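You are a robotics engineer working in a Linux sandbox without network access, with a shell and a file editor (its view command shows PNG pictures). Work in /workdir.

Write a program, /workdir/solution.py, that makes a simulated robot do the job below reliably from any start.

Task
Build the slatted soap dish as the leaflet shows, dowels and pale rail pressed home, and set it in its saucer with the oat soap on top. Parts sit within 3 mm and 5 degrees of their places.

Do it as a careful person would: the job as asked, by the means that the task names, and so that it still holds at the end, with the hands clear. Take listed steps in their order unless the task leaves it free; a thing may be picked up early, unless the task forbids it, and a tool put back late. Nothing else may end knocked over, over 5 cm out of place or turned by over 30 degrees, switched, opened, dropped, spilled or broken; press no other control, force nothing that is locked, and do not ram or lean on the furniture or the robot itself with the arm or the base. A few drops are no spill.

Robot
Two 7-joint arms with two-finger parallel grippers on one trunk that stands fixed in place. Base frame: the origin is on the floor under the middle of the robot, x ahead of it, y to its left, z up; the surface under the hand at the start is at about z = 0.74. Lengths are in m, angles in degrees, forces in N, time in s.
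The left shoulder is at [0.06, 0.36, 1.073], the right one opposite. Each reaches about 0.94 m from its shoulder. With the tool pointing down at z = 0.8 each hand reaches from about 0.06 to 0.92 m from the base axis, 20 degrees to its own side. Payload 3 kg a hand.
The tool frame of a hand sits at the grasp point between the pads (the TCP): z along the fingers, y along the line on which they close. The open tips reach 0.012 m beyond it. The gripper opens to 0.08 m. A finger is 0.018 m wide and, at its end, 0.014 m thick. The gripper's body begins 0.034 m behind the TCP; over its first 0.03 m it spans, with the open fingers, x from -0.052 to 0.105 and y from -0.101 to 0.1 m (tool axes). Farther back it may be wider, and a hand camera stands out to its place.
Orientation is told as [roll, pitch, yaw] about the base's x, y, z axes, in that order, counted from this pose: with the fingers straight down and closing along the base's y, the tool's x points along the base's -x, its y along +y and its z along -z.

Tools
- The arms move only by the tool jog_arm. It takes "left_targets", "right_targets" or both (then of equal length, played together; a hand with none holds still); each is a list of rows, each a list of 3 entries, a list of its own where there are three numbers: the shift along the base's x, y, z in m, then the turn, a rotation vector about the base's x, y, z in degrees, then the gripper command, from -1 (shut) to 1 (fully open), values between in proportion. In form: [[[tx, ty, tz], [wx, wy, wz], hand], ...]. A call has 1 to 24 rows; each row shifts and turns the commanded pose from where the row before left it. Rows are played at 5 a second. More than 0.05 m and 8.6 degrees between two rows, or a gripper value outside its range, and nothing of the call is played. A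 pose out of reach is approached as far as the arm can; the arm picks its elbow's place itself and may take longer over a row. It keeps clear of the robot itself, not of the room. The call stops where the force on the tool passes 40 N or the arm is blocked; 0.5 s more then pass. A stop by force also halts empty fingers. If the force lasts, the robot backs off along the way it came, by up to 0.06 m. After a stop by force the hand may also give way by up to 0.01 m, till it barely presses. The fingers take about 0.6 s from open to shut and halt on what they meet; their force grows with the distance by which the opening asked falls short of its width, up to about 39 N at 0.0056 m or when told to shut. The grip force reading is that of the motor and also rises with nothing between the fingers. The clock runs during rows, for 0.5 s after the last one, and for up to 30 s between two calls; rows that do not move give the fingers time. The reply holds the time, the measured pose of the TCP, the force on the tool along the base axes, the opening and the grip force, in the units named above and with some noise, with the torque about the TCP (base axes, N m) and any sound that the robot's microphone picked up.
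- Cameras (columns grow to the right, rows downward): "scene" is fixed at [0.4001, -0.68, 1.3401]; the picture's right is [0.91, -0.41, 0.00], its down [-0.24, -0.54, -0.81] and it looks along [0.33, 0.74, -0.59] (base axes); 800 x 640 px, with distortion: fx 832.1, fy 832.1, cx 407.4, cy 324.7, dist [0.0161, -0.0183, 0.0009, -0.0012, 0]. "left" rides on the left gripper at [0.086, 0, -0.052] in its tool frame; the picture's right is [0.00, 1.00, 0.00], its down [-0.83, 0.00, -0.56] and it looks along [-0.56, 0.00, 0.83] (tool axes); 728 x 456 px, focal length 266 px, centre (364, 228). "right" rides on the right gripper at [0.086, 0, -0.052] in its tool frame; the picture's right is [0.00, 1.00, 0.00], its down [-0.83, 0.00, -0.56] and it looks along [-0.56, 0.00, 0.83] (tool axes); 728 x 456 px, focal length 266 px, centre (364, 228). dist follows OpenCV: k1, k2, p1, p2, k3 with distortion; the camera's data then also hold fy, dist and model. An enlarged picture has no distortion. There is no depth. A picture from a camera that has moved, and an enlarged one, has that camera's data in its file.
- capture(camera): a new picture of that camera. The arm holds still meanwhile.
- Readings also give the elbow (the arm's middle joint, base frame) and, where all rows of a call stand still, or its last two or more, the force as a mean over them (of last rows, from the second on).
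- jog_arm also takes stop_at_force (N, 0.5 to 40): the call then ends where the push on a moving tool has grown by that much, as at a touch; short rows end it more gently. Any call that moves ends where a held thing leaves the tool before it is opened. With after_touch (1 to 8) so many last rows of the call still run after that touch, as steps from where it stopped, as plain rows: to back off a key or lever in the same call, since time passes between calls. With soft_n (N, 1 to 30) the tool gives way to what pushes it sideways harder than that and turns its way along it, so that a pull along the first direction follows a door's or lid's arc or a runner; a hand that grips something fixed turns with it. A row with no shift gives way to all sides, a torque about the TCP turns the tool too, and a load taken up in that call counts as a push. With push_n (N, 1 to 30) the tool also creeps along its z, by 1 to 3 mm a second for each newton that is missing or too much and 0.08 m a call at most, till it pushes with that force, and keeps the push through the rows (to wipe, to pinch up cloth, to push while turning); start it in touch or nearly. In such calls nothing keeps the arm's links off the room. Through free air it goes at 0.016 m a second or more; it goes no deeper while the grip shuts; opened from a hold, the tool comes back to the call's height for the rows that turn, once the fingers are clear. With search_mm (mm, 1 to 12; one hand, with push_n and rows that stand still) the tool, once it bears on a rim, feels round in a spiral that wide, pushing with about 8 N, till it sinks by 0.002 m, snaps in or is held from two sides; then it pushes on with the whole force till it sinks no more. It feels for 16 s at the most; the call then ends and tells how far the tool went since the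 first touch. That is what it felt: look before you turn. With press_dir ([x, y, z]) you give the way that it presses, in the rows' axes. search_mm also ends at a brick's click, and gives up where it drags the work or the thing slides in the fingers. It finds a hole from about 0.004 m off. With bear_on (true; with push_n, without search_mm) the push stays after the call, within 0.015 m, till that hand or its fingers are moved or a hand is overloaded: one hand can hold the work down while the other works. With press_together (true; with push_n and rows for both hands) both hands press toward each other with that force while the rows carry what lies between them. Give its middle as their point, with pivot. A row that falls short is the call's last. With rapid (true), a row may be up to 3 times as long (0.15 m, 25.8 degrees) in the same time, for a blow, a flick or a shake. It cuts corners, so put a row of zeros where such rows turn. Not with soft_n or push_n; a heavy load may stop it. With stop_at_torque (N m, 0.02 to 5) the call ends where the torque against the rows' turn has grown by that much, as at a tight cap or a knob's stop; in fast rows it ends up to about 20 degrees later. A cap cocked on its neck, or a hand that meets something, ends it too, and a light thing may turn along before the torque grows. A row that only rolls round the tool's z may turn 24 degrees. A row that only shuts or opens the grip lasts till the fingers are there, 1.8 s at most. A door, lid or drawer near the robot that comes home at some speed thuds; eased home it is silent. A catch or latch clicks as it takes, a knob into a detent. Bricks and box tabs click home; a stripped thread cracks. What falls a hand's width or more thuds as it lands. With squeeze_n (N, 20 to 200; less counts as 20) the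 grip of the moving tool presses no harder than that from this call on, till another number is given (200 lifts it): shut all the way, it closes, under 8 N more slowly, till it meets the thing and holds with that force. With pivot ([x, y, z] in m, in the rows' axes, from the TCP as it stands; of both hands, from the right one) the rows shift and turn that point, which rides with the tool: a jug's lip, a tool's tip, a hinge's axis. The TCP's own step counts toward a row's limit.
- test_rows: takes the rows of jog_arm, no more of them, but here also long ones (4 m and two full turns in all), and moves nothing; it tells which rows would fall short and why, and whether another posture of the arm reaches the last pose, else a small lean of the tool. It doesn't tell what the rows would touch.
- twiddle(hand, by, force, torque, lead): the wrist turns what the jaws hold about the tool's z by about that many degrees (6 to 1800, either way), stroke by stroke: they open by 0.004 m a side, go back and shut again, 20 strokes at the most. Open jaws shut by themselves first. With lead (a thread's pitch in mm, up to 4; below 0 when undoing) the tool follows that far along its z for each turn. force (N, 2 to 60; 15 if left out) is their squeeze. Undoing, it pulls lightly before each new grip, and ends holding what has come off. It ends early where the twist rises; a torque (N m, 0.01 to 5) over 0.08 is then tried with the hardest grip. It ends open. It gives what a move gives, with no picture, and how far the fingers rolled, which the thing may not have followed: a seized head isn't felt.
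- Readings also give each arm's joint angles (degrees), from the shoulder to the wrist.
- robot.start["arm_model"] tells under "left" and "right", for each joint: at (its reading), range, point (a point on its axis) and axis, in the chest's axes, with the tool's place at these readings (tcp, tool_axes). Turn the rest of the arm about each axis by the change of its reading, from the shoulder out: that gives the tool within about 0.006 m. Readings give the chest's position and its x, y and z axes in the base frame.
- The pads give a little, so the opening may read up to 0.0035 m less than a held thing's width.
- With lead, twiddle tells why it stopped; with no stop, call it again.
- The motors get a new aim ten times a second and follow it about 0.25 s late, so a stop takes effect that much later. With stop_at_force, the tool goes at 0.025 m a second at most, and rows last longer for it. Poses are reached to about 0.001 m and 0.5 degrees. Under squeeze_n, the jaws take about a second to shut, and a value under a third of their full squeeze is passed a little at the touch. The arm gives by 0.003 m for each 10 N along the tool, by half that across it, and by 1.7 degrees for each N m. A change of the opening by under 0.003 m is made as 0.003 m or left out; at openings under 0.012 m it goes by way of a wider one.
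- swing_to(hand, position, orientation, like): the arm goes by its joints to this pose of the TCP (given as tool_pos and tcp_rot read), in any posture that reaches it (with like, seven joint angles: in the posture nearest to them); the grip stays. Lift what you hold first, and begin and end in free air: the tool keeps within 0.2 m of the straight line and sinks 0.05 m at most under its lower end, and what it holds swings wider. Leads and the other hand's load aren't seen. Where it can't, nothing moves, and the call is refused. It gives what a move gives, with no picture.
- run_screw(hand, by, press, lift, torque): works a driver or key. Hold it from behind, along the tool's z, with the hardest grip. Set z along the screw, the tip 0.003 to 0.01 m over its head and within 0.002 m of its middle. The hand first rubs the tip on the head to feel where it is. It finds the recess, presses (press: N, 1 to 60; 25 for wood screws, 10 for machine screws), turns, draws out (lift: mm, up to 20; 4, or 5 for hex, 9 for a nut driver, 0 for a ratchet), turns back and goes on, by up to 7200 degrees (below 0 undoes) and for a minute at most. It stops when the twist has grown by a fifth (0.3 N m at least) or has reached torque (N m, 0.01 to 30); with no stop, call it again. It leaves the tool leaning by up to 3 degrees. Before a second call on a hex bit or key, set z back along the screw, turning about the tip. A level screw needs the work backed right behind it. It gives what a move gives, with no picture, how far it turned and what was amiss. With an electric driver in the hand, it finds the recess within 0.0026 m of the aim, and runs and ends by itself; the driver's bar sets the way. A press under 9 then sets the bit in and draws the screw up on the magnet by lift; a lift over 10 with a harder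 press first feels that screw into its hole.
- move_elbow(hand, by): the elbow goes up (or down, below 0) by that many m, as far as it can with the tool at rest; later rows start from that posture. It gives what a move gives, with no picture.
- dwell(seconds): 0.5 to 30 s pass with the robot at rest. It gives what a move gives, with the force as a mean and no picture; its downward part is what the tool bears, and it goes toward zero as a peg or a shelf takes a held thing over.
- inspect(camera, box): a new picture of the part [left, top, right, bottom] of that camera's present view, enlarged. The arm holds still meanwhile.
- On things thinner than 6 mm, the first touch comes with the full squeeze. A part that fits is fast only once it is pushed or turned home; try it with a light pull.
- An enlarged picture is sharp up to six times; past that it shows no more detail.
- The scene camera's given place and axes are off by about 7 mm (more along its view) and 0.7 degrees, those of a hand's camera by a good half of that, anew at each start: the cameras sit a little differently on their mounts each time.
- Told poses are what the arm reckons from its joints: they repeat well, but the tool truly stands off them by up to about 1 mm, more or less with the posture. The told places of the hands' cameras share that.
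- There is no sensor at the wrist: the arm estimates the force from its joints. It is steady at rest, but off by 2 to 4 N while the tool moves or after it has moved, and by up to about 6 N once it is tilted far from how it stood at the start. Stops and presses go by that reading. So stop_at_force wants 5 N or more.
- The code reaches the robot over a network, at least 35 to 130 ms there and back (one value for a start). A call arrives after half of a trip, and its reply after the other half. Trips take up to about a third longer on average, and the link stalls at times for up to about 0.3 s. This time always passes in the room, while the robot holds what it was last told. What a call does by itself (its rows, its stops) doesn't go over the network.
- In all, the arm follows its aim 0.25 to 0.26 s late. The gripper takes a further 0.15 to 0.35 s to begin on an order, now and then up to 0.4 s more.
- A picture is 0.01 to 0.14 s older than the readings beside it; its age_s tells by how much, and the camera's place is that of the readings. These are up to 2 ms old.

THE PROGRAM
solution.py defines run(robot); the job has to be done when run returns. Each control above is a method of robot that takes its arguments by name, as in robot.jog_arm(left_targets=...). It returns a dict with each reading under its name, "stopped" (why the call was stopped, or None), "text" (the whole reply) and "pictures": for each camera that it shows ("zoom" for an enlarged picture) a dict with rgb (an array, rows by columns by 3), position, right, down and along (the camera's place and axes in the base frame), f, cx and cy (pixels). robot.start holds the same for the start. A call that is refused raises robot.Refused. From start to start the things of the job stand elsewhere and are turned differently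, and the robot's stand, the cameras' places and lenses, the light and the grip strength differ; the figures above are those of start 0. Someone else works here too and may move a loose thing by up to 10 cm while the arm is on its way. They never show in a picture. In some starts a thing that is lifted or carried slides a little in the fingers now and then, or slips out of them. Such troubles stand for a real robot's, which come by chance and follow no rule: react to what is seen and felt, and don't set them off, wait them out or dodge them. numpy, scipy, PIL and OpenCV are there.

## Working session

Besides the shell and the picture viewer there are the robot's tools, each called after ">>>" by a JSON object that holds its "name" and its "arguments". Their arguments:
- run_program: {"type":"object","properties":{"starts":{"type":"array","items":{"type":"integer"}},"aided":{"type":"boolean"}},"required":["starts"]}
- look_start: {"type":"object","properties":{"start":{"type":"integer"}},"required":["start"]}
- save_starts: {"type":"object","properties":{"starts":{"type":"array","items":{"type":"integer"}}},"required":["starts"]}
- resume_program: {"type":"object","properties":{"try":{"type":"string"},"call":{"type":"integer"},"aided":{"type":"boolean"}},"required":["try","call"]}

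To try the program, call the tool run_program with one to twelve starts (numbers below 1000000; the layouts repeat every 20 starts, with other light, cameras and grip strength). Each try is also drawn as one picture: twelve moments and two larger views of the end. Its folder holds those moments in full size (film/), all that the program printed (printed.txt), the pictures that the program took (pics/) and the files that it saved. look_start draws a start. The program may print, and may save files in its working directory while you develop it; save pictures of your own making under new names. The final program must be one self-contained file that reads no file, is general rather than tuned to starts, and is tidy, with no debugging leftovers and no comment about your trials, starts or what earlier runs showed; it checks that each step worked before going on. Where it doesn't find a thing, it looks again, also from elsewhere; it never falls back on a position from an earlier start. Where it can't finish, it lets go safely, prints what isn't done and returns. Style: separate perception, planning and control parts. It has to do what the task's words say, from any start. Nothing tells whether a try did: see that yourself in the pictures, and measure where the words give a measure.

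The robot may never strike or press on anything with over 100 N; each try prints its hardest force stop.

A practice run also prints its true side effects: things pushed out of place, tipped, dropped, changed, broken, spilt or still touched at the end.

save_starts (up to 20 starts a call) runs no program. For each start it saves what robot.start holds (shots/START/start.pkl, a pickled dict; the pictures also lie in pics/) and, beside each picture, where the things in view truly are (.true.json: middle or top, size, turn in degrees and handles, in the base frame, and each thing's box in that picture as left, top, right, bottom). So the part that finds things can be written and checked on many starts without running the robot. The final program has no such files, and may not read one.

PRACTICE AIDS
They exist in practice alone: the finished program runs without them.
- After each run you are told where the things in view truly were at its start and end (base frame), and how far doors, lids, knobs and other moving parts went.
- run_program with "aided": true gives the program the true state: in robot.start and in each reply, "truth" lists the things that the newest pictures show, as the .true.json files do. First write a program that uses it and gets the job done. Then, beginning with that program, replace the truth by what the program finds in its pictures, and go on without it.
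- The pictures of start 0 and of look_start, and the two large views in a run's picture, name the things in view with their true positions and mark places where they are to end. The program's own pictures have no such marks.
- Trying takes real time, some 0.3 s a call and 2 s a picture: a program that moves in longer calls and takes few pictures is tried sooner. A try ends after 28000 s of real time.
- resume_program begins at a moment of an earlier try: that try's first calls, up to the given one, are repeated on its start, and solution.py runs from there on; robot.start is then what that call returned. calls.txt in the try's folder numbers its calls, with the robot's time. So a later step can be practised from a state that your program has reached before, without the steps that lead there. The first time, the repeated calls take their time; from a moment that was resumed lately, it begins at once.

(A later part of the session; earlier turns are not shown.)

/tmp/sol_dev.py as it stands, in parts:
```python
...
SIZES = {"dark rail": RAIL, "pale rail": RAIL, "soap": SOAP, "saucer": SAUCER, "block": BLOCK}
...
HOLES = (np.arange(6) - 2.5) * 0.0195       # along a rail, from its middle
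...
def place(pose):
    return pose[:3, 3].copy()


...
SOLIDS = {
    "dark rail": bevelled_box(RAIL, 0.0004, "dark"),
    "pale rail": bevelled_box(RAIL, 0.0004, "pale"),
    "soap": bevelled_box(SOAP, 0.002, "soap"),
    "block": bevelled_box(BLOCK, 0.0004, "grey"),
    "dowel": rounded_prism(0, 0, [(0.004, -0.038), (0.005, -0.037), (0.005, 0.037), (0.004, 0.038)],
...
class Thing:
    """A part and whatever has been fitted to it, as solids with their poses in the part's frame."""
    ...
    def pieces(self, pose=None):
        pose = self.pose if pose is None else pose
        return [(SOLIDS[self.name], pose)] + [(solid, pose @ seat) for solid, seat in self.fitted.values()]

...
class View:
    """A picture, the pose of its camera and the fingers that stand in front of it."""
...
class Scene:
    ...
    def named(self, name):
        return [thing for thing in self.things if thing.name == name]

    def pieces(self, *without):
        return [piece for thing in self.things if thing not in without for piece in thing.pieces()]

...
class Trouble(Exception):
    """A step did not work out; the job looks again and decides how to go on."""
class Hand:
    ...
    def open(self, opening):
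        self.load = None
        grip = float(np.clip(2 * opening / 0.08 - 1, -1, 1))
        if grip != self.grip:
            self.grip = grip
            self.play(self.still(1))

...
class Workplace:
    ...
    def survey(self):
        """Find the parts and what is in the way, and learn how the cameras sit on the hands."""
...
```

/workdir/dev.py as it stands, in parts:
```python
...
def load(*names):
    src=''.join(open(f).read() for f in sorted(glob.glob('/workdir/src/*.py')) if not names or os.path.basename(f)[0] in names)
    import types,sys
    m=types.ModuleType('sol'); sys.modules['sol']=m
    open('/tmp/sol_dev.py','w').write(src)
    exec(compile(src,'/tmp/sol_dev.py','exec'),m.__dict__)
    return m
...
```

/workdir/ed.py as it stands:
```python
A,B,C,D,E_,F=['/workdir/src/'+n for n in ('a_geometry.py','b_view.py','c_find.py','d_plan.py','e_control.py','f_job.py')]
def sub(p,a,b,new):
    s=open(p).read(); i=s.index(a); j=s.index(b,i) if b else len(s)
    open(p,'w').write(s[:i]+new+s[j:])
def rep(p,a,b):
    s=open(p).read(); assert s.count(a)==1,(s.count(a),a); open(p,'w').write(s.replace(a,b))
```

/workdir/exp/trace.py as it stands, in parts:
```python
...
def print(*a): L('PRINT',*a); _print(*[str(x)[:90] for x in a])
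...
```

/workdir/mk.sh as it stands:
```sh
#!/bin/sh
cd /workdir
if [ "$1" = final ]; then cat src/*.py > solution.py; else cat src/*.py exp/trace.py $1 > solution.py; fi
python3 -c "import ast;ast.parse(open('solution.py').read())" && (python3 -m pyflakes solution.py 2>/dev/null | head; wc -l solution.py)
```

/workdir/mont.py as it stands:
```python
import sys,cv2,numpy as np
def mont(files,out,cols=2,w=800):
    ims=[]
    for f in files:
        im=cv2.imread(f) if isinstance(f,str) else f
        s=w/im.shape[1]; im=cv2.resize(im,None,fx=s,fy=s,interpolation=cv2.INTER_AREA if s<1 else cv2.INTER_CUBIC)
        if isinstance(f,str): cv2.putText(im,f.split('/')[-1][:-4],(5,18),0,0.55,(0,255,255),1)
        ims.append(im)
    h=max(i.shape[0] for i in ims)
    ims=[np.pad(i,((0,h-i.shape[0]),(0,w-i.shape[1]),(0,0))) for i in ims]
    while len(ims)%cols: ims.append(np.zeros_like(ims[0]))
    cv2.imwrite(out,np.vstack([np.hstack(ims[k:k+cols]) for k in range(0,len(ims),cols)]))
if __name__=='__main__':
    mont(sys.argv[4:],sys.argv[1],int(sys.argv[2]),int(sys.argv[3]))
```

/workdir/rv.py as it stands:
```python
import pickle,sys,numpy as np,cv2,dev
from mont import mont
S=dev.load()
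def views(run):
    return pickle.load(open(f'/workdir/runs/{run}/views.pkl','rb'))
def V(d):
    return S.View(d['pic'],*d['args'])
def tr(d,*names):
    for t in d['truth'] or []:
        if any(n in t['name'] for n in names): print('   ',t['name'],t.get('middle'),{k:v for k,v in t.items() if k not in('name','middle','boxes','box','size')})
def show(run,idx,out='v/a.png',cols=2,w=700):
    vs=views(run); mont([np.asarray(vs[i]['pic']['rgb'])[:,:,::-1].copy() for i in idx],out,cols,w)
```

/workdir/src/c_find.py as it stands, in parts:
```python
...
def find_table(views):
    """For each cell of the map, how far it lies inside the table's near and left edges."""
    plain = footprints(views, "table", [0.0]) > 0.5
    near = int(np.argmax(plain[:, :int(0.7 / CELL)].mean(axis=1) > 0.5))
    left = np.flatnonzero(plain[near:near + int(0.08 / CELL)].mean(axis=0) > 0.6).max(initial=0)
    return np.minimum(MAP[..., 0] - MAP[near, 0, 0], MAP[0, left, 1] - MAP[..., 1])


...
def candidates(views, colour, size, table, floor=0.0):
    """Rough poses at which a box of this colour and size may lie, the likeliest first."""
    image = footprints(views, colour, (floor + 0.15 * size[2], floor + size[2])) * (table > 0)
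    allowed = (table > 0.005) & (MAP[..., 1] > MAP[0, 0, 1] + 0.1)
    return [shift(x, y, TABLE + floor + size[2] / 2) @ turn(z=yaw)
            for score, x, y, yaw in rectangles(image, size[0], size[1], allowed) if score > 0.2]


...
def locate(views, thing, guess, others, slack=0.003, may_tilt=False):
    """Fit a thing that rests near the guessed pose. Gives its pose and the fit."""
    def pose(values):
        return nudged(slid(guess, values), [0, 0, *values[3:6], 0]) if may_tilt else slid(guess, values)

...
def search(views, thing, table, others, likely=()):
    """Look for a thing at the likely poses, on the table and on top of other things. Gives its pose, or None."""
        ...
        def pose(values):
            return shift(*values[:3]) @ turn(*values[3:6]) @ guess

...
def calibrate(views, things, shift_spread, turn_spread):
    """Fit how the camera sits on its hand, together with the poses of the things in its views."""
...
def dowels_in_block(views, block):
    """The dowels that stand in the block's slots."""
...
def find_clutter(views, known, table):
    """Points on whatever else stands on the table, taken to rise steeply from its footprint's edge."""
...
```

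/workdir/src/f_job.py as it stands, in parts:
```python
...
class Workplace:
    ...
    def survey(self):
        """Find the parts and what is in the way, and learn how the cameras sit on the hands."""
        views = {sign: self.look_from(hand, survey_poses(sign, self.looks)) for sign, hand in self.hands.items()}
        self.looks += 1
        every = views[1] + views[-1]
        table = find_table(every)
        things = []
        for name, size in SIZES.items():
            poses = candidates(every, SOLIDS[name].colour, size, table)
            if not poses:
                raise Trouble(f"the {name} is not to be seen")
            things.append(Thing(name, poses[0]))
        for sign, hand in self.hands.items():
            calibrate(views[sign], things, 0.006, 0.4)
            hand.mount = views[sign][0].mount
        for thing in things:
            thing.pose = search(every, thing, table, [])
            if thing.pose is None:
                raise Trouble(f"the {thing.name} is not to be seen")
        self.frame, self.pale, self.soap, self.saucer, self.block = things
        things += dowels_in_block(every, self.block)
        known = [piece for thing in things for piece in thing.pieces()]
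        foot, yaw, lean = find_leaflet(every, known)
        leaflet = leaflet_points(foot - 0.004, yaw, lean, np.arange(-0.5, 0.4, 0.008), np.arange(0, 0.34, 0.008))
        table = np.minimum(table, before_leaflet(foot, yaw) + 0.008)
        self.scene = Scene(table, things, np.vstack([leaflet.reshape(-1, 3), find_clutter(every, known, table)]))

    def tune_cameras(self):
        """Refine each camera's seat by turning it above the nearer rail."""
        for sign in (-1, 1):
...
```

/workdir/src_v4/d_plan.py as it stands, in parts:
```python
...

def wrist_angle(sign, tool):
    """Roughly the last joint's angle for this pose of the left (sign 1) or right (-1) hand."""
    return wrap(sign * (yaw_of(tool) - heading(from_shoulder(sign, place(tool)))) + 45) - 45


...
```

View /workdir/v/b.png

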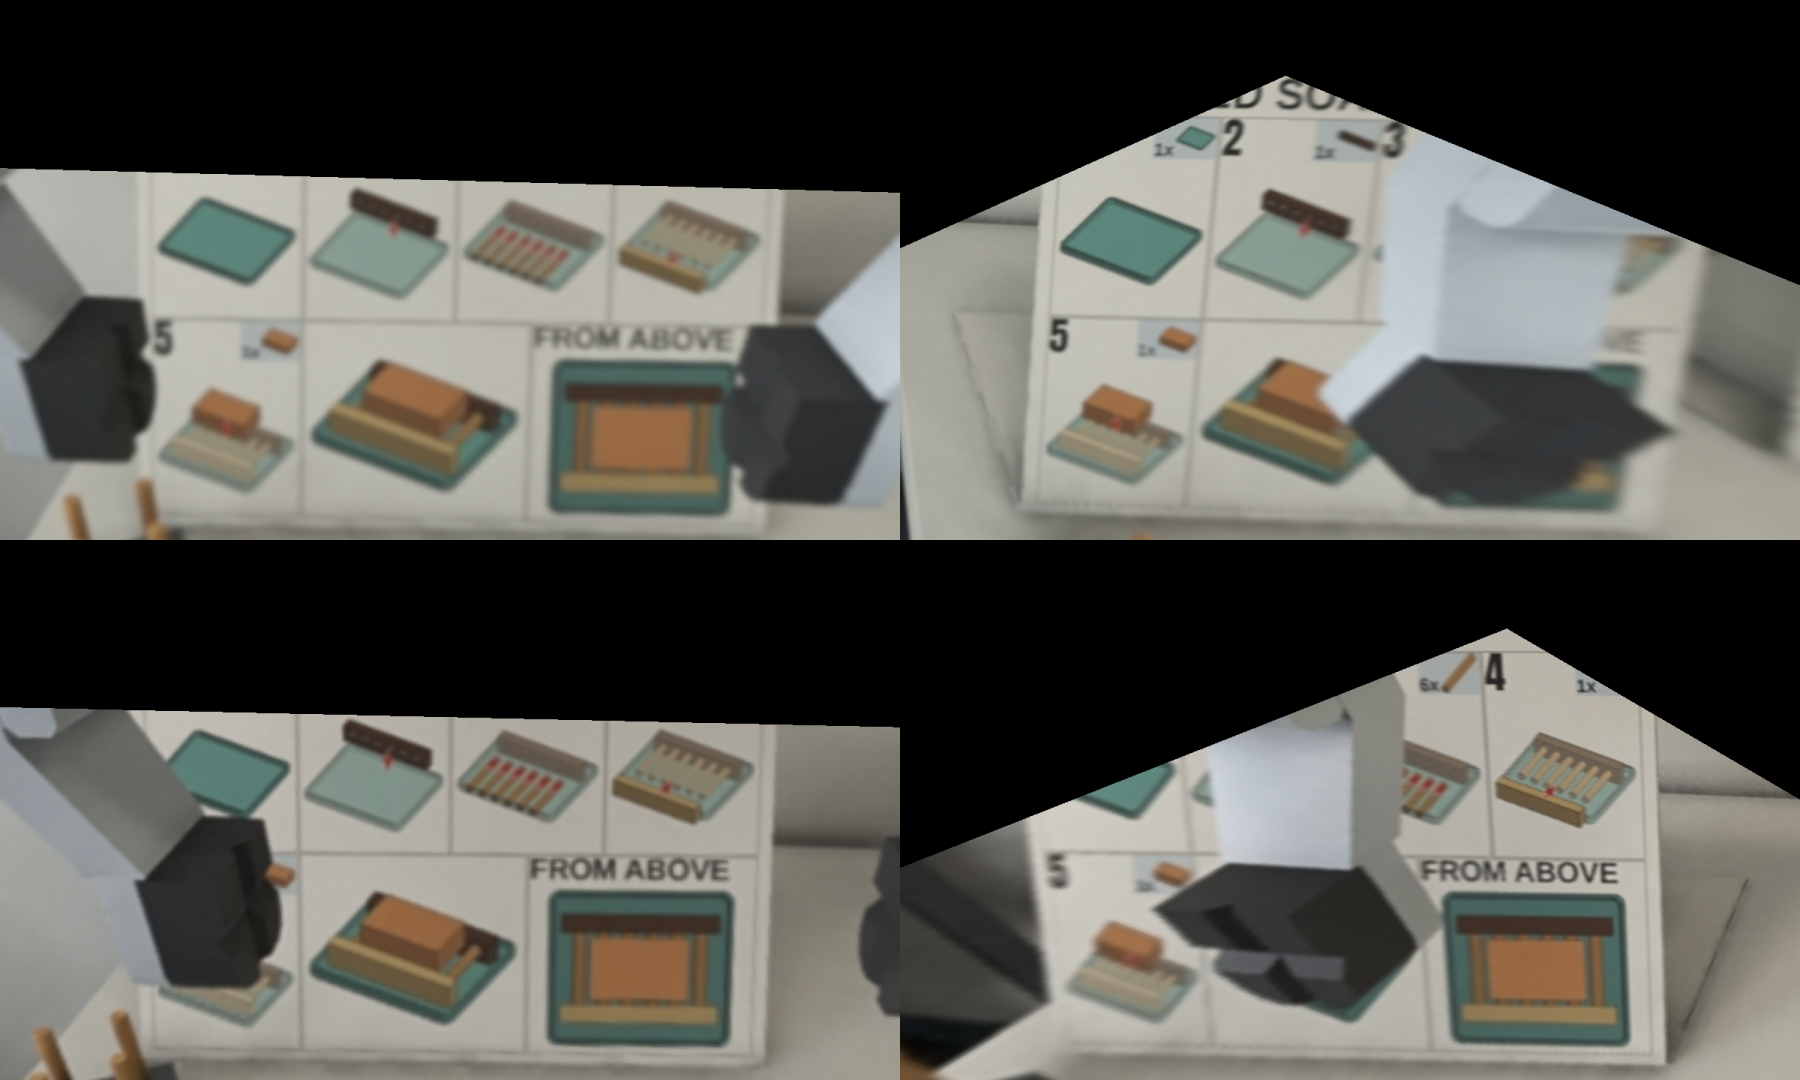

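```bash
cd /workdir && cat > t.py <<'EOF'
from rv import *
import glob,json,collections
c=collections.Counter(); fs=[]
for f in glob.glob('runs/*/pics/000_left.json')+glob.glob('runs/*/pics/000_right.json')+glob.glob('shots/*/pics/000_left.json'):
    if f.endswith('true.json'): continue
    j=json.load(open(f)); c[tuple(sorted(j))]+=1; fs.append((j.get('f'),j.get('cx'),j.get('cy')))
print(c); a=np.array(fs,float); print(a.min(0),a.max(0))
vs=views('028_start44')
ev=[S.View(v['pic'],v['args'][0],v['args'][1],np.zeros(6),v['args'][3]) for v in vs[:8]]
table=S.find_table(ev)
things=[S.Thing(n,S.candidates(ev,S.SOLIDS[n].colour,s,table)[0]) for n,s in S.SIZES.items()]
for k in (0,4): S.calibrate(ev[k:k+4],things,0.006,0.4)
for t in things:
    r=[S.locate(v,t,t.pose,[],0.01) for v in (ev[:4],ev[4:],ev)]
    print(t.name,((S.place(r[0][0])-S.place(r[1][0]))*1e3).round(1),[round(x[1].quality,2) for x in r])
EOF
python3 t.py
```

```text
Counter({('age_s', 'along', 'cx', 'cy', 'down', 'f', 'position', 'right'): 208})
[265.8 364.  228. ] [265.8 364.  228. ]
dark rail [0.7 1.9 0. ] [0.99, 0.99, 0.78]
pale rail [1.9 0.3 0. ] [0.99, 0.97, 0.85]
soap [1.7 1.4 0. ] [0.97, 0.98, 0.81]
saucer [1.7 2.9 0. ] [0.9, 0.8, 0.58]
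block [1.  3.9 0. ] [0.76, 0.75, 0.58]
```

```bash
cd /workdir && cat > t.py <<'EOF'
from ed import *
rep(F,'''        for thing in things:
            thing.pose = search(every, thing, table, [])
            if thing.pose is None:
                raise Trouble(f"the {thing.name} is not to be seen")
        self.frame, self.pale, self.soap, self.saucer, self.block = things
        things += dowels_in_block(every, self.block)
''','''        for thing in things:
            thing.pose = search(views[nearer_hand(thing)], thing, table, [])
            if thing.pose is None:
                raise Trouble(f"the {thing.name} is not to be seen")
        self.frame, self.pale, self.soap, self.saucer, self.block = things
        things += dowels_in_block(views[nearer_hand(self.block)], self.block)
''')
rep(F,'''np.vstack([leaflet.reshape(-1, 3), find_clutter(every, known, table)]))
''','''np.vstack([leaflet.reshape(-1, 3), find_clutter(every, known, table)]))
        if len(self.scene.named("dowel")) < len(HOLES):
            raise Trouble("a dowel is not to be seen")
''')
rep(D,'''def wrist_angle(sign, tool):
''','''def nearer_hand(thing):
    return 1 if thing.pose[1, 3] > 0 else -1


def wrist_angle(sign, tool):
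''')
EOF
python3 t.py && ./mk.sh && cat > t.py <<'EOF'
from rv import *
import glob,sys,os
from multiprocessing import Pool
def one(d):
    try: vs=views(d)
    except Exception: return None
    if len(vs)<8 or np.abs(vs[0]['args'][0][2,3]-1.06)>0.01: return None
    ev=[S.View(v['pic'],v['args'][0],v['args'][1],np.zeros(6),v['args'][3]) for v in vs[:8]]
    class J(S.Job):
        def __init__(s):
            s.looks=0; s.hands={k:type('H',(),dict(sign=k))() for k in (1,-1)}
        def look_from(s,h,p): return ev[:4] if h.sign==1 else ev[4:]
    j=J()
    try: j.survey()
    except S.Trouble as t: return d,str(t)
    T={}
    for v in vs[:8]:
        for t in v['truth'] or []: T.setdefault(t['name'],set()).add(tuple(t.get('middle') or t.get('top')))
    out=[]
    for t in j.scene.things:
        c=[p for n,ps in T.items() if {'block':'dowel block','dowel':'slat dowel'}.get(t.name,t.name) in n for p in ps]
        e=min([np.linalg.norm(np.array(p)[:2]-t.pose[:2,3]) for p in c],default=np.nan)*1e3
        v=ev[:4] if S.nearer_hand(t)==1 else ev[4:]
        f=S.locate(v,t,t.pose,[] if t.name!='dowel' else j.scene.pieces(t),0.002)[1]
        out.append((e,f.quality,f.seen.sum()))
    return d,np.array(out)
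ds=[os.path.basename(d) for d in sorted(glob.glob('runs/02[1-9]_start*'))]
seen={}
for d in ds: seen[d.split('start')[1]]=d
with Pool(2) as p: R=[r for r in p.map(one,list(seen.values())) if r]
print(len(R),[r for r in R if isinstance(r[1],str)])
a=np.array([r[1] for r in R if not isinstance(r[1],str)])
print('err max',np.nanmax(a[:,:,0],0).round(1)); print('q min',a[:,:,1].min(0).round(2)); print('seen min',a[:,:,2].min(0).round(2))
EOF
OMP_NUM_THREADS=1 timeout 570 python3 t.py
```

```text
1810 solution.pymultiprocessing.pool.RemoteTraceback: 
"""
Traceback (most recent call last):
  File "/workdir/t.py", line 18, in one
    for t in v['truth'] or []: T.setdefault(t['name'],set()).add(tuple(t.get('middle') or t.get('top')))
                                                                 ~~~~~^^^^^^^^^^^^^^^^^^^^^^^^^^^^^^^^^
TypeError: 'NoneType' object is not iterable
"""

The above exception was the direct cause of the following exception:

Traceback (most recent call last):
  File "/workdir/t.py", line 30, in <module>
    with Pool(2) as p: R=[r for r in p.map(one,list(seen.values())) if r]
                                     ~~~~~^^^^^^^^^^^^^^^^^^^^^^^^^
TypeError: 'NoneType' object is not iterable
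```

```bash
cd /workdir && sed -i "s/add(tuple(t.get('middle') or t.get('top')))/add(tuple(t.get('middle') or t.get('top') or (9,9,9)))/" t.py && OMP_NUM_THREADS=1 timeout 570 python3 t.py
```

```text
48 []
err max [12637.4 12678.8 12595.2 12551.8 12410.9 12454.9 12442.4 12416.8 12404.5 12379.  12366.5]
q min [0.94 0.85 0.91 0.71 0.72 0.84 0.85 0.83 0.81 0.84 0.84]
seen min [4.   3.55 2.96 3.29 3.49 2.25 2.51 1.98 1.99 1.51 1.44]
```

```bash
cd /workdir && python3 - <<'EOF'
from rv import *
vs=views('028_start44'); print(str(vs[1]['truth'][0])[:400])
EOF
```

```text
{'name': 'drip saucer', 'centre': [0.683, -0.033, 0.746], 'size': [0.148, 0.126, 0.013], 'yaw': -78.0, 'tilt': 0, 'foot_top_z': [0.74, 0.753]}
```

```bash
cd /workdir && sed -i "s/t.get('middle') or t.get('top') or (9,9,9)/t.get('centre') or (9,9,9)/; s/for v in vs\[:8\]:/for v in vs[:8]:/" t.py && OMP_NUM_THREADS=1 timeout 570 python3 t.py
```

```text
48 []
err max [2.7 2.2 2.2 3.2 2.5 2.3 2.6 2.3 2.7 2.3 2.2]
q min [0.94 0.85 0.91 0.71 0.72 0.84 0.85 0.83 0.81 0.84 0.84]
seen min [4.   3.55 2.96 3.29 3.49 2.25 2.51 1.98 1.99 1.51 1.44]
```

```bash
cd /workdir && ./mk.sh final && rm -rf src_v4 && cp -r src src_v4 && awk 'length>120{print "long: "FNR}' solution.py; grep -nE "open\(['\"]|pickle|truth|aided|trace|FAULT|TODO|start [0-9]|trial" solution.py; python3 - <<'EOF'
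import ast,re,collections
s=open('/workdir/solution.py').read(); t=ast.parse(s)
uses=collections.Counter([n.id for n in ast.walk(t) if isinstance(n,ast.Name) and isinstance(n.ctx,ast.Load)]+[n.attr for n in ast.walk(t) if isinstance(n,ast.Attribute) and isinstance(n.ctx,ast.Load)])
defs=[n.name for n in ast.walk(t) if isinstance(n,(ast.FunctionDef,ast.ClassDef))]+[a.asname or a.name for n in ast.walk(t) if isinstance(n,(ast.Import,ast.ImportFrom)) for a in n.names]+[x.id for n in t.body if isinstance(n,ast.Assign) for tg in n.targets for x in ast.walk(tg) if isinstance(x,ast.Name)]
print('unused:',[d for d in defs if not uses[d] and not d.startswith('__')])
for f in ast.walk(t):
    if isinstance(f,ast.FunctionDef):
        st={n.id for n in ast.walk(f) if isinstance(n,ast.Name) and isinstance(n.ctx,ast.Store)}|{a.arg for a in f.args.args}
        ld={n.id for n in ast.walk(f) if isinstance(n,ast.Name) and isinstance(n.ctx,ast.Load)}
        if st-ld-{'_','self'}: print(f.name,st-ld-{'_','self'})
EOF
grep -n "print(" solution.py; md5sum solution.py
```

```text
1751 solution.py
unused: ['run']
1721:                print(f"{title}: {mishap}")
1734:                    print(f"withdraw: {mishap}")
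1751:    print(f"Not done: {', '.join(undone)}." if undone else "The dish is built and lies in its saucer with the soap.")
e450f4e200c072e241ca709eefff7015  solution.py
```

>>> {"name": "run_program", "arguments": {"starts": [100,101,102,103,104,105,106,107,108,109]}}

```text
start 100: the program ran to its end; ended at 994 s after 644 calls; force stops 0; side effects: none; picture: runs/030_start100/film.png
truly, at the start (base frame, m): drip saucer middle [0.709, -0.082, 0.746], turned -97.0 degrees; dark rail middle [0.507, -0.008, 0.747], turned 131.0 degrees; oat soap middle [0.706, -0.255, 0.753], turned 127.0 degrees; slat dowel middle [0.605, 0.112, 0.783], turned 103.0 degrees; slat dowel middle [0.613, 0.073, 0.783], turned 103.0 degrees; slat dowel middle [0.644, 0.121, 0.783], turned 103.0 degrees; slat dowel middle [0.652, 0.082, 0.783], turned 103.0 degrees; slat dowel middle [0.683, 0.13, 0.783], turned 103.0 degrees; slat dowel middle [0.692, 0.091, 0.783], turned 103.0 degrees; pale rail middle [0.571, -0.235, 0.747], turned 12.0 degrees; rose lip balm middle [0.555, -0.482, 0.776], turned -125.0 degrees; honey lip balm middle [0.605, -0.482, 0.776], turned -25.0 degrees; dowel block middle [0.648, 0.102, 0.752], turned -77.0 degrees; honey lip balm middle [0.655, -0.482, 0.776], turned -100.0 degrees; mint lip balm middle [0.555, -0.528, 0.776], turned -75.0 degrees; mint lip balm middle [0.605, -0.528, 0.776], turned -150.0 degrees
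truly, at the end (base frame, m): drip saucer middle [0.71, -0.082, 0.746], turned -97.0 degrees; dark rail middle [0.746, -0.086, 0.758], turned -97.0 degrees; oat soap middle [0.71, -0.082, 0.775], turned 83.0 degrees; slat dowel middle [0.714, -0.053, 0.757], turned -97.0 degrees; slat dowel middle [0.716, -0.033, 0.757], turned -97.0 degrees; slat dowel middle [0.709, -0.091, 0.757], turned -97.0 degrees; slat dowel middle [0.711, -0.072, 0.757], turned -97.0 degrees; slat dowel middle [0.704, -0.13, 0.757], turned -97.0 degrees; slat dowel middle [0.706, -0.111, 0.757], turned -97.0 degrees; pale rail middle [0.674, -0.077, 0.758], turned -97.0 degrees; rose lip balm middle [0.555, -0.482, 0.776], turned -125.0 degrees; mint lip balm middle [0.555, -0.528, 0.776], turned -75.0 degrees; honey lip balm middle [0.605, -0.482, 0.776], turned -25.0 degrees; mint lip balm middle [0.605, -0.528, 0.776], turned -150.0 degrees; pouring block middle [0.605, -0.505, 0.75], turned -90.0 degrees; honey lip balm middle [0.655, -0.482, 0.776], turned -100.0 degrees
fit dowel 3: the dowel does not go into its hole
true the dowels: the dowels do not stand in line
The dish is built and lies in its saucer with the soap.

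start 101: the program ran to its end; ended at 547 s after 352 calls; force stops 0; side effects: none; picture: runs/030_start101/film.png
truly, at the start (base frame, m): drip saucer middle [0.68, -0.033, 0.746], turned -170.0 degrees; dark rail middle [0.511, -0.206, 0.747], turned 69.0 degrees; oat soap middle [0.702, -0.198, 0.753], turned 144.0 degrees; slat dowel middle [0.479, 0.008, 0.783], turned 80.0 degrees; slat dowel middle [0.472, -0.032, 0.783], turned 80.0 degrees; slat dowel middle [0.518, 0.0, 0.783], turned 80.0 degrees; slat dowel middle [0.511, -0.039, 0.783], turned 80.0 degrees; slat dowel middle [0.558, -0.007, 0.783], turned 80.0 degrees; slat dowel middle [0.55, -0.046, 0.783], turned 80.0 degrees; pale rail middle [0.63, -0.321, 0.747], turned 140.0 degrees; rose lip balm middle [0.555, -0.432, 0.776], turned -125.0 degrees; honey lip balm middle [0.605, -0.432, 0.776], turned -25.0 degrees; honey lip balm middle [0.655, -0.432, 0.776], turned -100.0 degrees; mint lip balm middle [0.555, -0.478, 0.776], turned -75.0 degrees; mint lip balm middle [0.605, -0.478, 0.776], turned -150.0 degrees; rose lip balm middle [0.655, -0.478, 0.776], turned -50.0 degrees
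truly, at the end (base frame, m): drip saucer middle [0.68, -0.033, 0.746], turned -170.0 degrees; dark rail middle [0.674, 0.002, 0.758], turned 10.0 degrees; oat soap middle [0.681, -0.033, 0.775], turned -170.0 degrees; slat dowel middle [0.633, -0.043, 0.757], turned 10.0 degrees; slat dowel middle [0.69, -0.032, 0.757], turned 11.0 degrees; slat dowel middle [0.652, -0.039, 0.757], turned 11.0 degrees; slat dowel middle [0.709, -0.029, 0.757], turned 11.0 degrees; slat dowel middle [0.671, -0.036, 0.757], turned 11.0 degrees; slat dowel middle [0.728, -0.025, 0.757], turned 11.0 degrees; pale rail middle [0.687, -0.07, 0.758], turned 10.0 degrees; mint lip balm middle [0.555, -0.478, 0.776], turned -75.0 degrees; rose lip balm middle [0.555, -0.432, 0.776], turned -125.0 degrees; mint lip balm middle [0.605, -0.478, 0.776], turned -150.0 degrees; honey lip balm middle [0.605, -0.432, 0.776], turned -25.0 degrees; pouring block middle [0.605, -0.455, 0.75], turned -90.0 degrees; rose lip balm middle [0.655, -0.478, 0.776], turned -50.0 degrees
The dish is built and lies in its saucer with the soap.

start 102: the program ran to its end; ended at 632 s after 393 calls; force stops 0; side effects: none; picture: runs/030_start102/film.png
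truly, at the start (base frame, m): drip saucer middle [0.638, -0.077, 0.746], turned -85.0 degrees; dark rail middle [0.455, -0.052, 0.747], turned -107.0 degrees; oat soap middle [0.51, -0.198, 0.753], turned -67.0 degrees; slat dowel middle [0.581, 0.155, 0.783], turned 80.0 degrees; slat dowel middle [0.574, 0.115, 0.783], turned 80.0 degrees; slat dowel middle [0.621, 0.148, 0.783], turned 80.0 degrees; slat dowel middle [0.614, 0.108, 0.783], turned 80.0 degrees; slat dowel middle [0.66, 0.14, 0.783], turned 80.0 degrees; slat dowel middle [0.653, 0.101, 0.783], turned 80.0 degrees; pale rail middle [0.614, -0.362, 0.747], turned 10.0 degrees; dowel block middle [0.617, 0.128, 0.752], turned -100.0 degrees; rose lip balm middle [0.555, -0.432, 0.776], turned -125.0 degrees; honey lip balm middle [0.605, -0.432, 0.776], turned -25.0 degrees; honey lip balm middle [0.655, -0.432, 0.776], turned -100.0 degrees; mint lip balm middle [0.555, -0.478, 0.776], turned -75.0 degrees; mint lip balm middle [0.605, -0.478, 0.776], turned -150.0 degrees
truly, at the end (base frame, m): drip saucer middle [0.638, -0.077, 0.746], turned -85.0 degrees; dark rail middle [0.675, -0.074, 0.758], turned 95.0 degrees; oat soap middle [0.638, -0.077, 0.775], turned -85.0 degrees; slat dowel middle [0.638, -0.067, 0.757], turned -85.0 degrees; slat dowel middle [0.634, -0.029, 0.757], turned -85.0 degrees; slat dowel middle [0.641, -0.106, 0.757], turned -85.0 degrees; slat dowel middle [0.636, -0.048, 0.757], turned -85.0 degrees; slat dowel middle [0.643, -0.126, 0.758], turned -85.0 degrees; slat dowel middle [0.639, -0.087, 0.757], turned -85.0 degrees; pale rail middle [0.602, -0.08, 0.758], turned -85.0 degrees; mint lip balm middle [0.555, -0.478, 0.776], turned -75.0 degrees; rose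 lip balm middle [0.555, -0.432, 0.776], turned -125.0 degrees; mint lip balm middle [0.605, -0.478, 0.776], turned -150.0 degrees; honey lip balm middle [0.605, -0.432, 0.776], turned -25.0 degrees; pouring block middle [0.605, -0.455, 0.75], turned -90.0 degrees; rose lip balm middle [0.655, -0.478, 0.776], turned -50.0 degrees
fit dowel 2: the dowel slipped out of the left hand
The dish is built and lies in its saucer with the soap.

start 103: the program ran to its end; ended at 721 s after 427 calls; force stops 0; side effects: none; picture: runs/030_start103/film.png
truly, at the start (base frame, m): drip saucer middle [0.676, -0.01, 0.746], turned -92.0 degrees; dark rail middle [0.541, 0.035, 0.747], turned -131.0 degrees; oat soap middle [0.69, -0.275, 0.753], turned -103.0 degrees; slat dowel middle [0.569, 0.242, 0.783], turned 68.0 degrees; slat dowel middle [0.554, 0.204, 0.783], turned 68.0 degrees; slat dowel middle [0.607, 0.226, 0.783], turned 68.0 degrees; slat dowel middle [0.591, 0.189, 0.783], turned 68.0 degrees; slat dowel middle [0.644, 0.211, 0.783], turned 68.0 degrees; slat dowel middle [0.629, 0.174, 0.783], turned 68.0 degrees; pale rail middle [0.558, -0.216, 0.747], turned -14.0 degrees; dowel block middle [0.599, 0.208, 0.752], turned -112.0 degrees; rose lip balm middle [0.555, -0.382, 0.776], turned -125.0 degrees; honey lip balm middle [0.605, -0.382, 0.776], turned -25.0 degrees; honey lip balm middle [0.655, -0.382, 0.776], turned -100.0 degrees; mint lip balm middle [0.555, -0.428, 0.776], turned -75.0 degrees; mint lip balm middle [0.605, -0.428, 0.776], turned -150.0 degrees
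truly, at the end (base frame, m): drip saucer middle [0.677, -0.01, 0.746], turned -92.0 degrees; dark rail middle [0.714, -0.011, 0.757], turned 88.0 degrees; oat soap middle [0.678, -0.01, 0.775], turned -93.0 degrees; slat dowel middle [0.676, -0.058, 0.757], turned -92.0 degrees; slat dowel middle [0.678, 0.0, 0.757], turned -92.0 degrees; slat dowel middle [0.677, -0.019, 0.757], turned -92.0 degrees; slat dowel middle [0.68, 0.039, 0.757], turned -92.0 degrees; slat dowel middle [0.677, -0.039, 0.757], turned -92.0 degrees; slat dowel middle [0.679, 0.019, 0.757], turned -92.0 degrees; pale rail middle [0.641, -0.008, 0.757], turned -92.0 degrees; mint lip balm middle [0.555, -0.428, 0.776], turned -75.0 degrees; rose lip balm middle [0.555, -0.382, 0.776], turned -125.0 degrees; mint lip balm middle [0.605, -0.428, 0.776], turned -150.0 degrees; honey lip balm middle [0.605, -0.382, 0.776], turned -25.0 degrees; pouring block middle [0.605, -0.405, 0.75], turned -90.0 degrees; display stand middle [0.625, -0.59, 0.766], turned -90.0 degrees
fit the pale rail: the pale rail slipped out of the right hand
lay the soap on the dish: the soap slipped out of the right hand
The dish is built and lies in its saucer with the soap.

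start 104: the program ran to its end; ended at 512 s after 335 calls; force stops 0; side effects: none; picture: runs/030_start104/film.png
truly, at the start (base frame, m): drip saucer middle [0.683, -0.033, 0.746], turned -78.0 degrees; dark rail middle [0.494, -0.02, 0.747], turned 2.0 degrees; oat soap middle [0.561, -0.157, 0.753], turned 92.0 degrees; slat dowel middle [0.66, 0.189, 0.783], turned 67.0 degrees; slat dowel middle [0.645, 0.153, 0.783], turned 67.0 degrees; slat dowel middle [0.697, 0.174, 0.783], turned 67.0 degrees; slat dowel middle [0.681, 0.137, 0.783], turned 67.0 degrees; slat dowel middle [0.734, 0.158, 0.783], turned 67.0 degrees; slat dowel middle [0.718, 0.121, 0.783], turned 67.0 degrees; pale rail middle [0.488, -0.304, 0.747], turned 9.0 degrees; honey lip balm middle [0.655, -0.432, 0.776], turned -100.0 degrees; honey lip balm middle [0.605, -0.432, 0.776], turned -25.0 degrees; rose lip balm middle [0.555, -0.432, 0.776], turned -125.0 degrees; rose lip balm middle [0.655, -0.478, 0.776], turned -50.0 degrees; mint lip balm middle [0.605, -0.478, 0.776], turned -150.0 degrees; pouring block middle [0.605, -0.455, 0.75], turned -90.0 degrees
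truly, at the end (base frame, m): drip saucer middle [0.683, -0.033, 0.746], turned -78.0 degrees; dark rail middle [0.718, -0.025, 0.758], turned 101.0 degrees; oat soap middle [0.682, -0.032, 0.775], turned 101.0 degrees; slat dowel middle [0.684, -0.042, 0.757], turned 100.0 degrees; slat dowel middle [0.673, 0.016, 0.758], turned 101.0 degrees; slat dowel middle [0.688, -0.061, 0.757], turned 100.0 degrees; slat dowel middle [0.677, -0.004, 0.757], turned 100.0 degrees; slat dowel middle [0.692, -0.08, 0.758], turned 101.0 degrees; slat dowel middle [0.681, -0.023, 0.757], turned 101.0 degrees; pale rail middle [0.646, -0.039, 0.758], turned 101.0 degrees; mint lip balm middle [0.555, -0.478, 0.776], turned -75.0 degrees; rose lip balm middle [0.555, -0.432, 0.776], turned -125.0 degrees; mint lip balm middle [0.605, -0.478, 0.776], turned -150.0 degrees; honey lip balm middle [0.605, -0.432, 0.776], turned -25.0 degrees; pouring block middle [0.605, -0.455, 0.75], turned -90.0 degrees; rose lip balm middle [0.655, -0.478, 0.776], turned -50.0 degrees
The dish is built and lies in its saucer with the soap.

start 105: the program ran to its end; ended at 637 s after 382 calls; force stops 0; side effects: none; picture: runs/030_start105/film.png
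truly, at the start (base frame, m): drip saucer middle [0.587, -0.054, 0.746], turned 39.0 degrees; dark rail middle [0.411, 0.005, 0.747], turned -22.0 degrees; oat soap middle [0.601, -0.26, 0.753], turned -122.0 degrees; slat dowel middle [0.397, 0.122, 0.783], turned 91.0 degrees; slat dowel middle [0.398, 0.082, 0.783], turned 91.0 degrees; slat dowel middle [0.437, 0.123, 0.783], turned 91.0 degrees; slat dowel middle [0.438, 0.083, 0.783], turned 91.0 degrees; slat dowel middle [0.477, 0.123, 0.783], turned 91.0 degrees; slat dowel middle [0.478, 0.083, 0.783], turned 91.0 degrees; pale rail middle [0.408, -0.17, 0.747], turned 40.0 degrees; rose lip balm middle [0.505, -0.382, 0.776], turned -125.0 degrees; honey lip balm middle [0.555, -0.382, 0.776], turned -25.0 degrees; honey lip balm middle [0.605, -0.382, 0.776], turned -100.0 degrees; mint lip balm middle [0.505, -0.428, 0.776], turned -75.0 degrees; dowel block middle [0.437, 0.103, 0.752], turned -89.0 degrees; mint lip balm middle [0.555, -0.428, 0.776], turned -150.0 degrees
truly, at the end (base frame, m): drip saucer middle [0.587, -0.054, 0.746], turned 39.0 degrees; dark rail middle [0.611, -0.083, 0.758], turned 40.0 degrees; oat soap middle [0.588, -0.054, 0.775], turned -141.0 degrees; slat dowel middle [0.595, -0.049, 0.757], turned -139.0 degrees; slat dowel middle [0.55, -0.087, 0.757], turned -140.0 degrees; slat dowel middle [0.61, -0.037, 0.757], turned -138.0 degrees; slat dowel middle [0.565, -0.074, 0.757], turned -140.0 degrees; slat dowel middle [0.625, -0.024, 0.757], turned -139.0 degrees; slat dowel middle [0.58, -0.061, 0.757], turned -140.0 degrees; pale rail middle [0.564, -0.027, 0.758], turned -140.0 degrees; mint lip balm middle [0.505, -0.428, 0.776], turned -75.0 degrees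; rose lip balm middle [0.505, -0.382, 0.776], turned -125.0 degrees; mint lip balm middle [0.555, -0.428, 0.776], turned -150.0 degrees; honey lip balm middle [0.555, -0.382, 0.776], turned -25.0 degrees; pouring block middle [0.555, -0.405, 0.75], turned -90.0 degrees; rose lip balm middle [0.605, -0.428, 0.776], turned -50.0 degrees
lay the soap on the dish: the right hand stopped short: stopped in row 3 (right hand): the force on the tool changed by as much as was asked; the commanded pose now lies on the row's line, as far along as the tool got
The dish is built and lies in its saucer with the soap.

start 106: the program ran to its end; ended at 603 s after 363 calls; force stops 0; side effects: none; picture: runs/030_start106/film.png
truly, at the start (base frame, m): drip saucer middle [0.447, -0.187, 0.746], turned -100.0 degrees; dark rail middle [0.433, 0.216, 0.747], turned 58.0 degrees; oat soap middle [0.654, -0.067, 0.753], turned -66.0 degrees; slat dowel middle [0.585, 0.198, 0.783], turned 72.0 degrees; slat dowel middle [0.573, 0.16, 0.783], turned 72.0 degrees; slat dowel middle [0.623, 0.186, 0.783], turned 72.0 degrees; slat dowel middle [0.611, 0.148, 0.783], turned 72.0 degrees; slat dowel middle [0.661, 0.174, 0.783], turned 72.0 degrees; slat dowel middle [0.649, 0.136, 0.783], turned 72.0 degrees; pale rail middle [0.496, 0.052, 0.747], turned -148.0 degrees; honey lip balm middle [0.605, -0.332, 0.776], turned -100.0 degrees; honey lip balm middle [0.555, -0.332, 0.776], turned -25.0 degrees; rose lip balm middle [0.605, -0.378, 0.776], turned -50.0 degrees; mint lip balm middle [0.555, -0.378, 0.776], turned -150.0 degrees; rose lip balm middle [0.505, -0.332, 0.776], turned -125.0 degrees; dowel block middle [0.617, 0.167, 0.752], turned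 -108.0 degrees
truly, at the end (base frame, m): drip saucer middle [0.447, -0.187, 0.746], turned -100.0 degrees; dark rail middle [0.484, -0.193, 0.758], turned -100.0 degrees; oat soap middle [0.447, -0.186, 0.775], turned -99.0 degrees; slat dowel middle [0.452, -0.158, 0.757], turned -99.0 degrees; slat dowel middle [0.456, -0.138, 0.757], turned -100.0 degrees; slat dowel middle [0.446, -0.196, 0.757], turned -99.0 degrees; slat dowel middle [0.449, -0.177, 0.757], turned -100.0 degrees; slat dowel middle [0.439, -0.234, 0.757], turned -100.0 degrees; slat dowel middle [0.443, -0.215, 0.757], turned -100.0 degrees; pale rail middle [0.411, -0.18, 0.758], turned 80.0 degrees; mint lip balm middle [0.505, -0.378, 0.776], turned -75.0 degrees; rose lip balm middle [0.505, -0.332, 0.776], turned -125.0 degrees; mint lip balm middle [0.555, -0.378, 0.776], turned -150.0 degrees; display stand middle [0.575, -0.54, 0.766], turned -90.0 degrees; honey lip balm middle [0.555, -0.332, 0.776], turned -25.0 degrees; rose lip balm middle [0.605, -0.378, 0.776], turned -50.0 degrees
fit the pale rail: the pale rail slipped out of the left hand
The dish is built and lies in its saucer with the soap.

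start 107: the program ran to its end; ended at 553 s after 360 calls; force stops 0; side effects: none; picture: runs/030_start107/film.png
truly, at the start (base frame, m): drip saucer middle [0.623, 0.001, 0.746], turned 105.0 degrees; dark rail middle [0.488, -0.166, 0.747], turned -34.0 degrees; oat soap middle [0.707, -0.212, 0.753], turned -71.0 degrees; slat dowel middle [0.607, 0.193, 0.783], turned 103.0 degrees; slat dowel middle [0.617, 0.154, 0.783], turned 103.0 degrees; slat dowel middle [0.646, 0.202, 0.783], turned 103.0 degrees; slat dowel middle [0.655, 0.163, 0.783], turned 103.0 degrees; slat dowel middle [0.685, 0.211, 0.783], turned 103.0 degrees; slat dowel middle [0.694, 0.172, 0.783], turned 103.0 degrees; pale rail middle [0.623, -0.275, 0.747], turned 96.0 degrees; dowel block middle [0.651, 0.182, 0.752], turned -77.0 degrees; honey lip balm middle [0.655, -0.382, 0.776], turned -100.0 degrees; honey lip balm middle [0.605, -0.382, 0.776], turned -25.0 degrees; rose lip balm middle [0.555, -0.382, 0.776], turned -125.0 degrees; rose lip balm middle [0.655, -0.428, 0.776], turned -50.0 degrees; mint lip balm middle [0.605, -0.428, 0.776], turned -150.0 degrees
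truly, at the end (base frame, m): drip saucer middle [0.623, 0.001, 0.746], turned 105.0 degrees; dark rail middle [0.657, 0.011, 0.757], turned 105.0 degrees; oat soap middle [0.623, 0.002, 0.775], turned -75.0 degrees; slat dowel middle [0.62, 0.011, 0.757], turned -73.0 degrees; slat dowel middle [0.61, 0.049, 0.757], turned -75.0 degrees; slat dowel middle [0.63, -0.027, 0.757], turned -73.0 degrees; slat dowel middle [0.615, 0.03, 0.757], turned -75.0 degrees; slat dowel middle [0.635, -0.045, 0.757], turned -73.0 degrees; slat dowel middle [0.625, -0.008, 0.757], turned -75.0 degrees; pale rail middle [0.587, -0.008, 0.757], turned 105.0 degrees; mint lip balm middle [0.555, -0.428, 0.776], turned -75.0 degrees; rose lip balm middle [0.555, -0.382, 0.776], turned -125.0 degrees; mint lip balm middle [0.605, -0.428, 0.776], turned -150.0 degrees; honey lip balm middle [0.605, -0.382, 0.776], turned -25.0 degrees; pouring block middle [0.605, -0.405, 0.75], turned -90.0 degrees; display stand middle [0.625, -0.59, 0.766], turned -90.0 degrees
The dish is built and lies in its saucer with the soap.

start 108: the program ran to its end; ended at 788 s after 491 calls; force stops 0; side effects: none; picture: runs/030_start108/film.png
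truly, at the start (base frame, m): drip saucer middle [0.572, 0.008, 0.746], turned -81.0 degrees; dark rail middle [0.428, -0.285, 0.747], turned 126.0 degrees; oat soap middle [0.627, -0.218, 0.753], turned -68.0 degrees; slat dowel middle [0.5, 0.24, 0.783], turned 92.0 degrees; slat dowel middle [0.502, 0.2, 0.783], turned 92.0 degrees; slat dowel middle [0.54, 0.241, 0.783], turned 92.0 degrees; slat dowel middle [0.542, 0.201, 0.783], turned 92.0 degrees; slat dowel middle [0.58, 0.242, 0.783], turned 92.0 degrees; slat dowel middle [0.582, 0.202, 0.783], turned 92.0 degrees; pale rail middle [0.457, 0.077, 0.747], turned -83.0 degrees; dowel block middle [0.541, 0.221, 0.752], turned -88.0 degrees; leaflet middle [0.802, -0.035, 0.873], turned -89.0 degrees; honey lip balm middle [0.505, -0.382, 0.776], turned -25.0 degrees; honey lip balm middle [0.555, -0.382, 0.776], turned -100.0 degrees; rose lip balm middle [0.455, -0.382, 0.776], turned -125.0 degrees; pouring block middle [0.505, -0.405, 0.75], turned -90.0 degrees
truly, at the end (base frame, m): drip saucer middle [0.572, 0.008, 0.746], turned -81.0 degrees; dark rail middle [0.608, 0.014, 0.757], turned -81.0 degrees; oat soap middle [0.573, 0.009, 0.775], turned -80.0 degrees; slat dowel middle [0.573, -0.002, 0.757], turned -81.0 degrees; slat dowel middle [0.564, 0.056, 0.757], turned -81.0 degrees; slat dowel middle [0.576, -0.021, 0.757], turned -81.0 degrees; slat dowel middle [0.567, 0.037, 0.757], turned -81.0 degrees; slat dowel middle [0.579, -0.04, 0.757], turned -81.0 degrees; slat dowel middle [0.57, 0.018, 0.757], turned -81.0 degrees; pale rail middle [0.535, 0.002, 0.757], turned 99.0 degrees; mint lip balm middle [0.455, -0.428, 0.776], turned -75.0 degrees; rose lip balm middle [0.455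, -0.382, 0.776], turned -125.0 degrees; mint lip balm middle [0.505, -0.428, 0.776], turned -150.0 degrees; honey lip balm middle [0.505, -0.382, 0.776], turned -25.0 degrees; rose lip balm middle [0.555, -0.428, 0.776], turned -50.0 degrees; display stand middle [0.525, -0.59, 0.766], turned -90.0 degrees
fit the pale rail: the pale rail slipped out of the left hand
lay the soap on the dish: the soap slipped out of the right hand
The dish is built and lies in its saucer with the soap.

start 109: the program ran to its end; ended at 620 s after 424 calls; force stops 0; side effects: none; picture: runs/030_start109/film.png
truly, at the start (base frame, m): drip saucer middle [0.567, -0.049, 0.746], turned -97.0 degrees; dark rail middle [0.401, 0.155, 0.747], turned 98.0 degrees; oat soap middle [0.356, -0.097, 0.753], turned 116.0 degrees; slat dowel middle [0.489, 0.249, 0.783], turned 86.0 degrees; slat dowel middle [0.486, 0.209, 0.783], turned 86.0 degrees; slat dowel middle [0.529, 0.246, 0.783], turned 86.0 degrees; slat dowel middle [0.526, 0.206, 0.783], turned 86.0 degrees; slat dowel middle [0.569, 0.244, 0.783], turned 86.0 degrees; slat dowel middle [0.566, 0.204, 0.783], turned 86.0 degrees; pale rail middle [0.527, -0.223, 0.747], turned 108.0 degrees; leaflet middle [0.792, -0.032, 0.873], turned -101.0 degrees; dowel block middle [0.528, 0.226, 0.752], turned -94.0 degrees; honey lip balm middle [0.555, -0.382, 0.776], turned -100.0 degrees; honey lip balm middle [0.505, -0.382, 0.776], turned -25.0 degrees; rose lip balm middle [0.555, -0.428, 0.776], turned -50.0 degrees; rose lip balm middle [0.455, -0.382, 0.776], turned -125.0 degrees
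truly, at the end (base frame, m): drip saucer middle [0.567, -0.049, 0.746], turned -97.0 degrees; dark rail middle [0.605, -0.053, 0.757], turned -97.0 degrees; oat soap middle [0.567, -0.048, 0.775], turned 84.0 degrees; slat dowel middle [0.572, -0.02, 0.757], turned -96.0 degrees; slat dowel middle [0.574, 0.0, 0.757], turned -96.0 degrees; slat dowel middle [0.567, -0.058, 0.757], turned -96.0 degrees; slat dowel middle [0.57, -0.039, 0.757], turned -96.0 degrees; slat dowel middle [0.563, -0.097, 0.757], turned -97.0 degrees; slat dowel middle [0.565, -0.078, 0.757], turned -97.0 degrees; pale rail middle [0.532, -0.044, 0.757], turned -97.0 degrees; mint lip balm middle [0.455, -0.428, 0.776], turned -75.0 degrees; rose lip balm middle [0.455, -0.382, 0.776], turned -125.0 degrees; mint lip balm middle [0.505, -0.428, 0.776], turned -150.0 degrees; honey lip balm middle [0.505, -0.382, 0.776], turned -25.0 degrees; rose lip balm middle [0.555, -0.428, 0.776], turned -50.0 degrees; display stand middle [0.525, -0.59, 0.766], turned -90.0 degrees
The dish is built and lies in its saucer with the soap.
```

```bash
cd /workdir && cp solution.py final_v4.py && ls runs/030_start100 && cat > meas.py <<'EOF'
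import numpy as np,sys
def err(n,s,sy,d,dy,p,py,o,oy):
    s,d,p,o=map(np.array,(s,d,p,o)); a=np.radians(sy); v=np.array([-np.sin(a),np.cos(a)]); v*=np.sign(v@(d-s))
    w=lambda x:abs((x+90)%180-90)
    print(n,'dark %.1f pale %.1f soap %.1f mm'%tuple(1e3*np.linalg.norm(x) for x in (d-s-0.0365*v,p-s+0.0365*v,o-s)),'spacing %.1f'%(1e3*np.linalg.norm(d-p)),'deg',w(dy-sy),w(py-sy),w(oy-sy))
EOF
python3 - <<'EOF'
from meas import err
err(100,[.71,-.082],-97,[.746,-.086],-97,[.674,-.077],-97,[.71,-.082],83)
err(101,[.68,-.033],-170,[.674,.002],10,[.687,-.07],10,[.681,-.033],-170)
err(102,[.638,-.077],-85,[.675,-.074],95,[.602,-.08],-85,[.638,-.077],-85)
err(103,[.677,-.01],-92,[.714,-.011],88,[.641,-.008],-92,[.678,-.01],-93)
err(104,[.683,-.033],-78,[.718,-.025],101,[.646,-.039],101,[.682,-.032],101)
err(105,[.587,-.054],39,[.611,-.083],40,[.564,-.027],-140,[.588,-.054],-141)
err(106,[.447,-.187],-100,[.484,-.193],-100,[.411,-.18],80,[.447,-.186],-99)
err(107,[.623,.001],105,[.657,.011],105,[.587,-.008],105,[.623,.002],-75)
err(108,[.572,.008],-81,[.608,.014],-81,[.535,.002],99,[.573,.009],-80)
err(109,[.567,-.049],-97,[.605,-.053],-97,[.532,-.044],-97,[.567,-.048],84)
EOF
```

```text
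calls.txt
film
film.png
pics
printed.txt
solution.py
100 dark 0.5 pale 0.6 soap 0.0 mm spacing 72.6 deg 0 0 0
101 dark 1.0 pale 1.2 soap 1.0 mm spacing 73.2 deg 0 0 0
102 dark 0.7 pale 0.4 soap 0.0 mm spacing 73.2 deg 0 0 0
103 dark 0.6 pale 0.9 soap 1.0 mm spacing 73.1 deg 0 0 1
104 dark 0.8 pale 2.1 soap 1.4 mm spacing 73.3 deg 1 1 1
105 dark 1.2 pale 1.4 soap 1.0 mm spacing 73.1 deg 1 1 0
106 dark 1.1 pale 0.7 soap 1.0 mm spacing 74.1 deg 0 0 1
107 dark 1.4 pale 0.9 soap 1.0 mm spacing 72.5 deg 0 0 0
108 dark 0.3 pale 1.0 soap 1.4 mm spacing 74.0 deg 0 0 1
109 dark 1.8 pale 1.3 soap 1.0 mm spacing 73.6 deg 0 0 1
```

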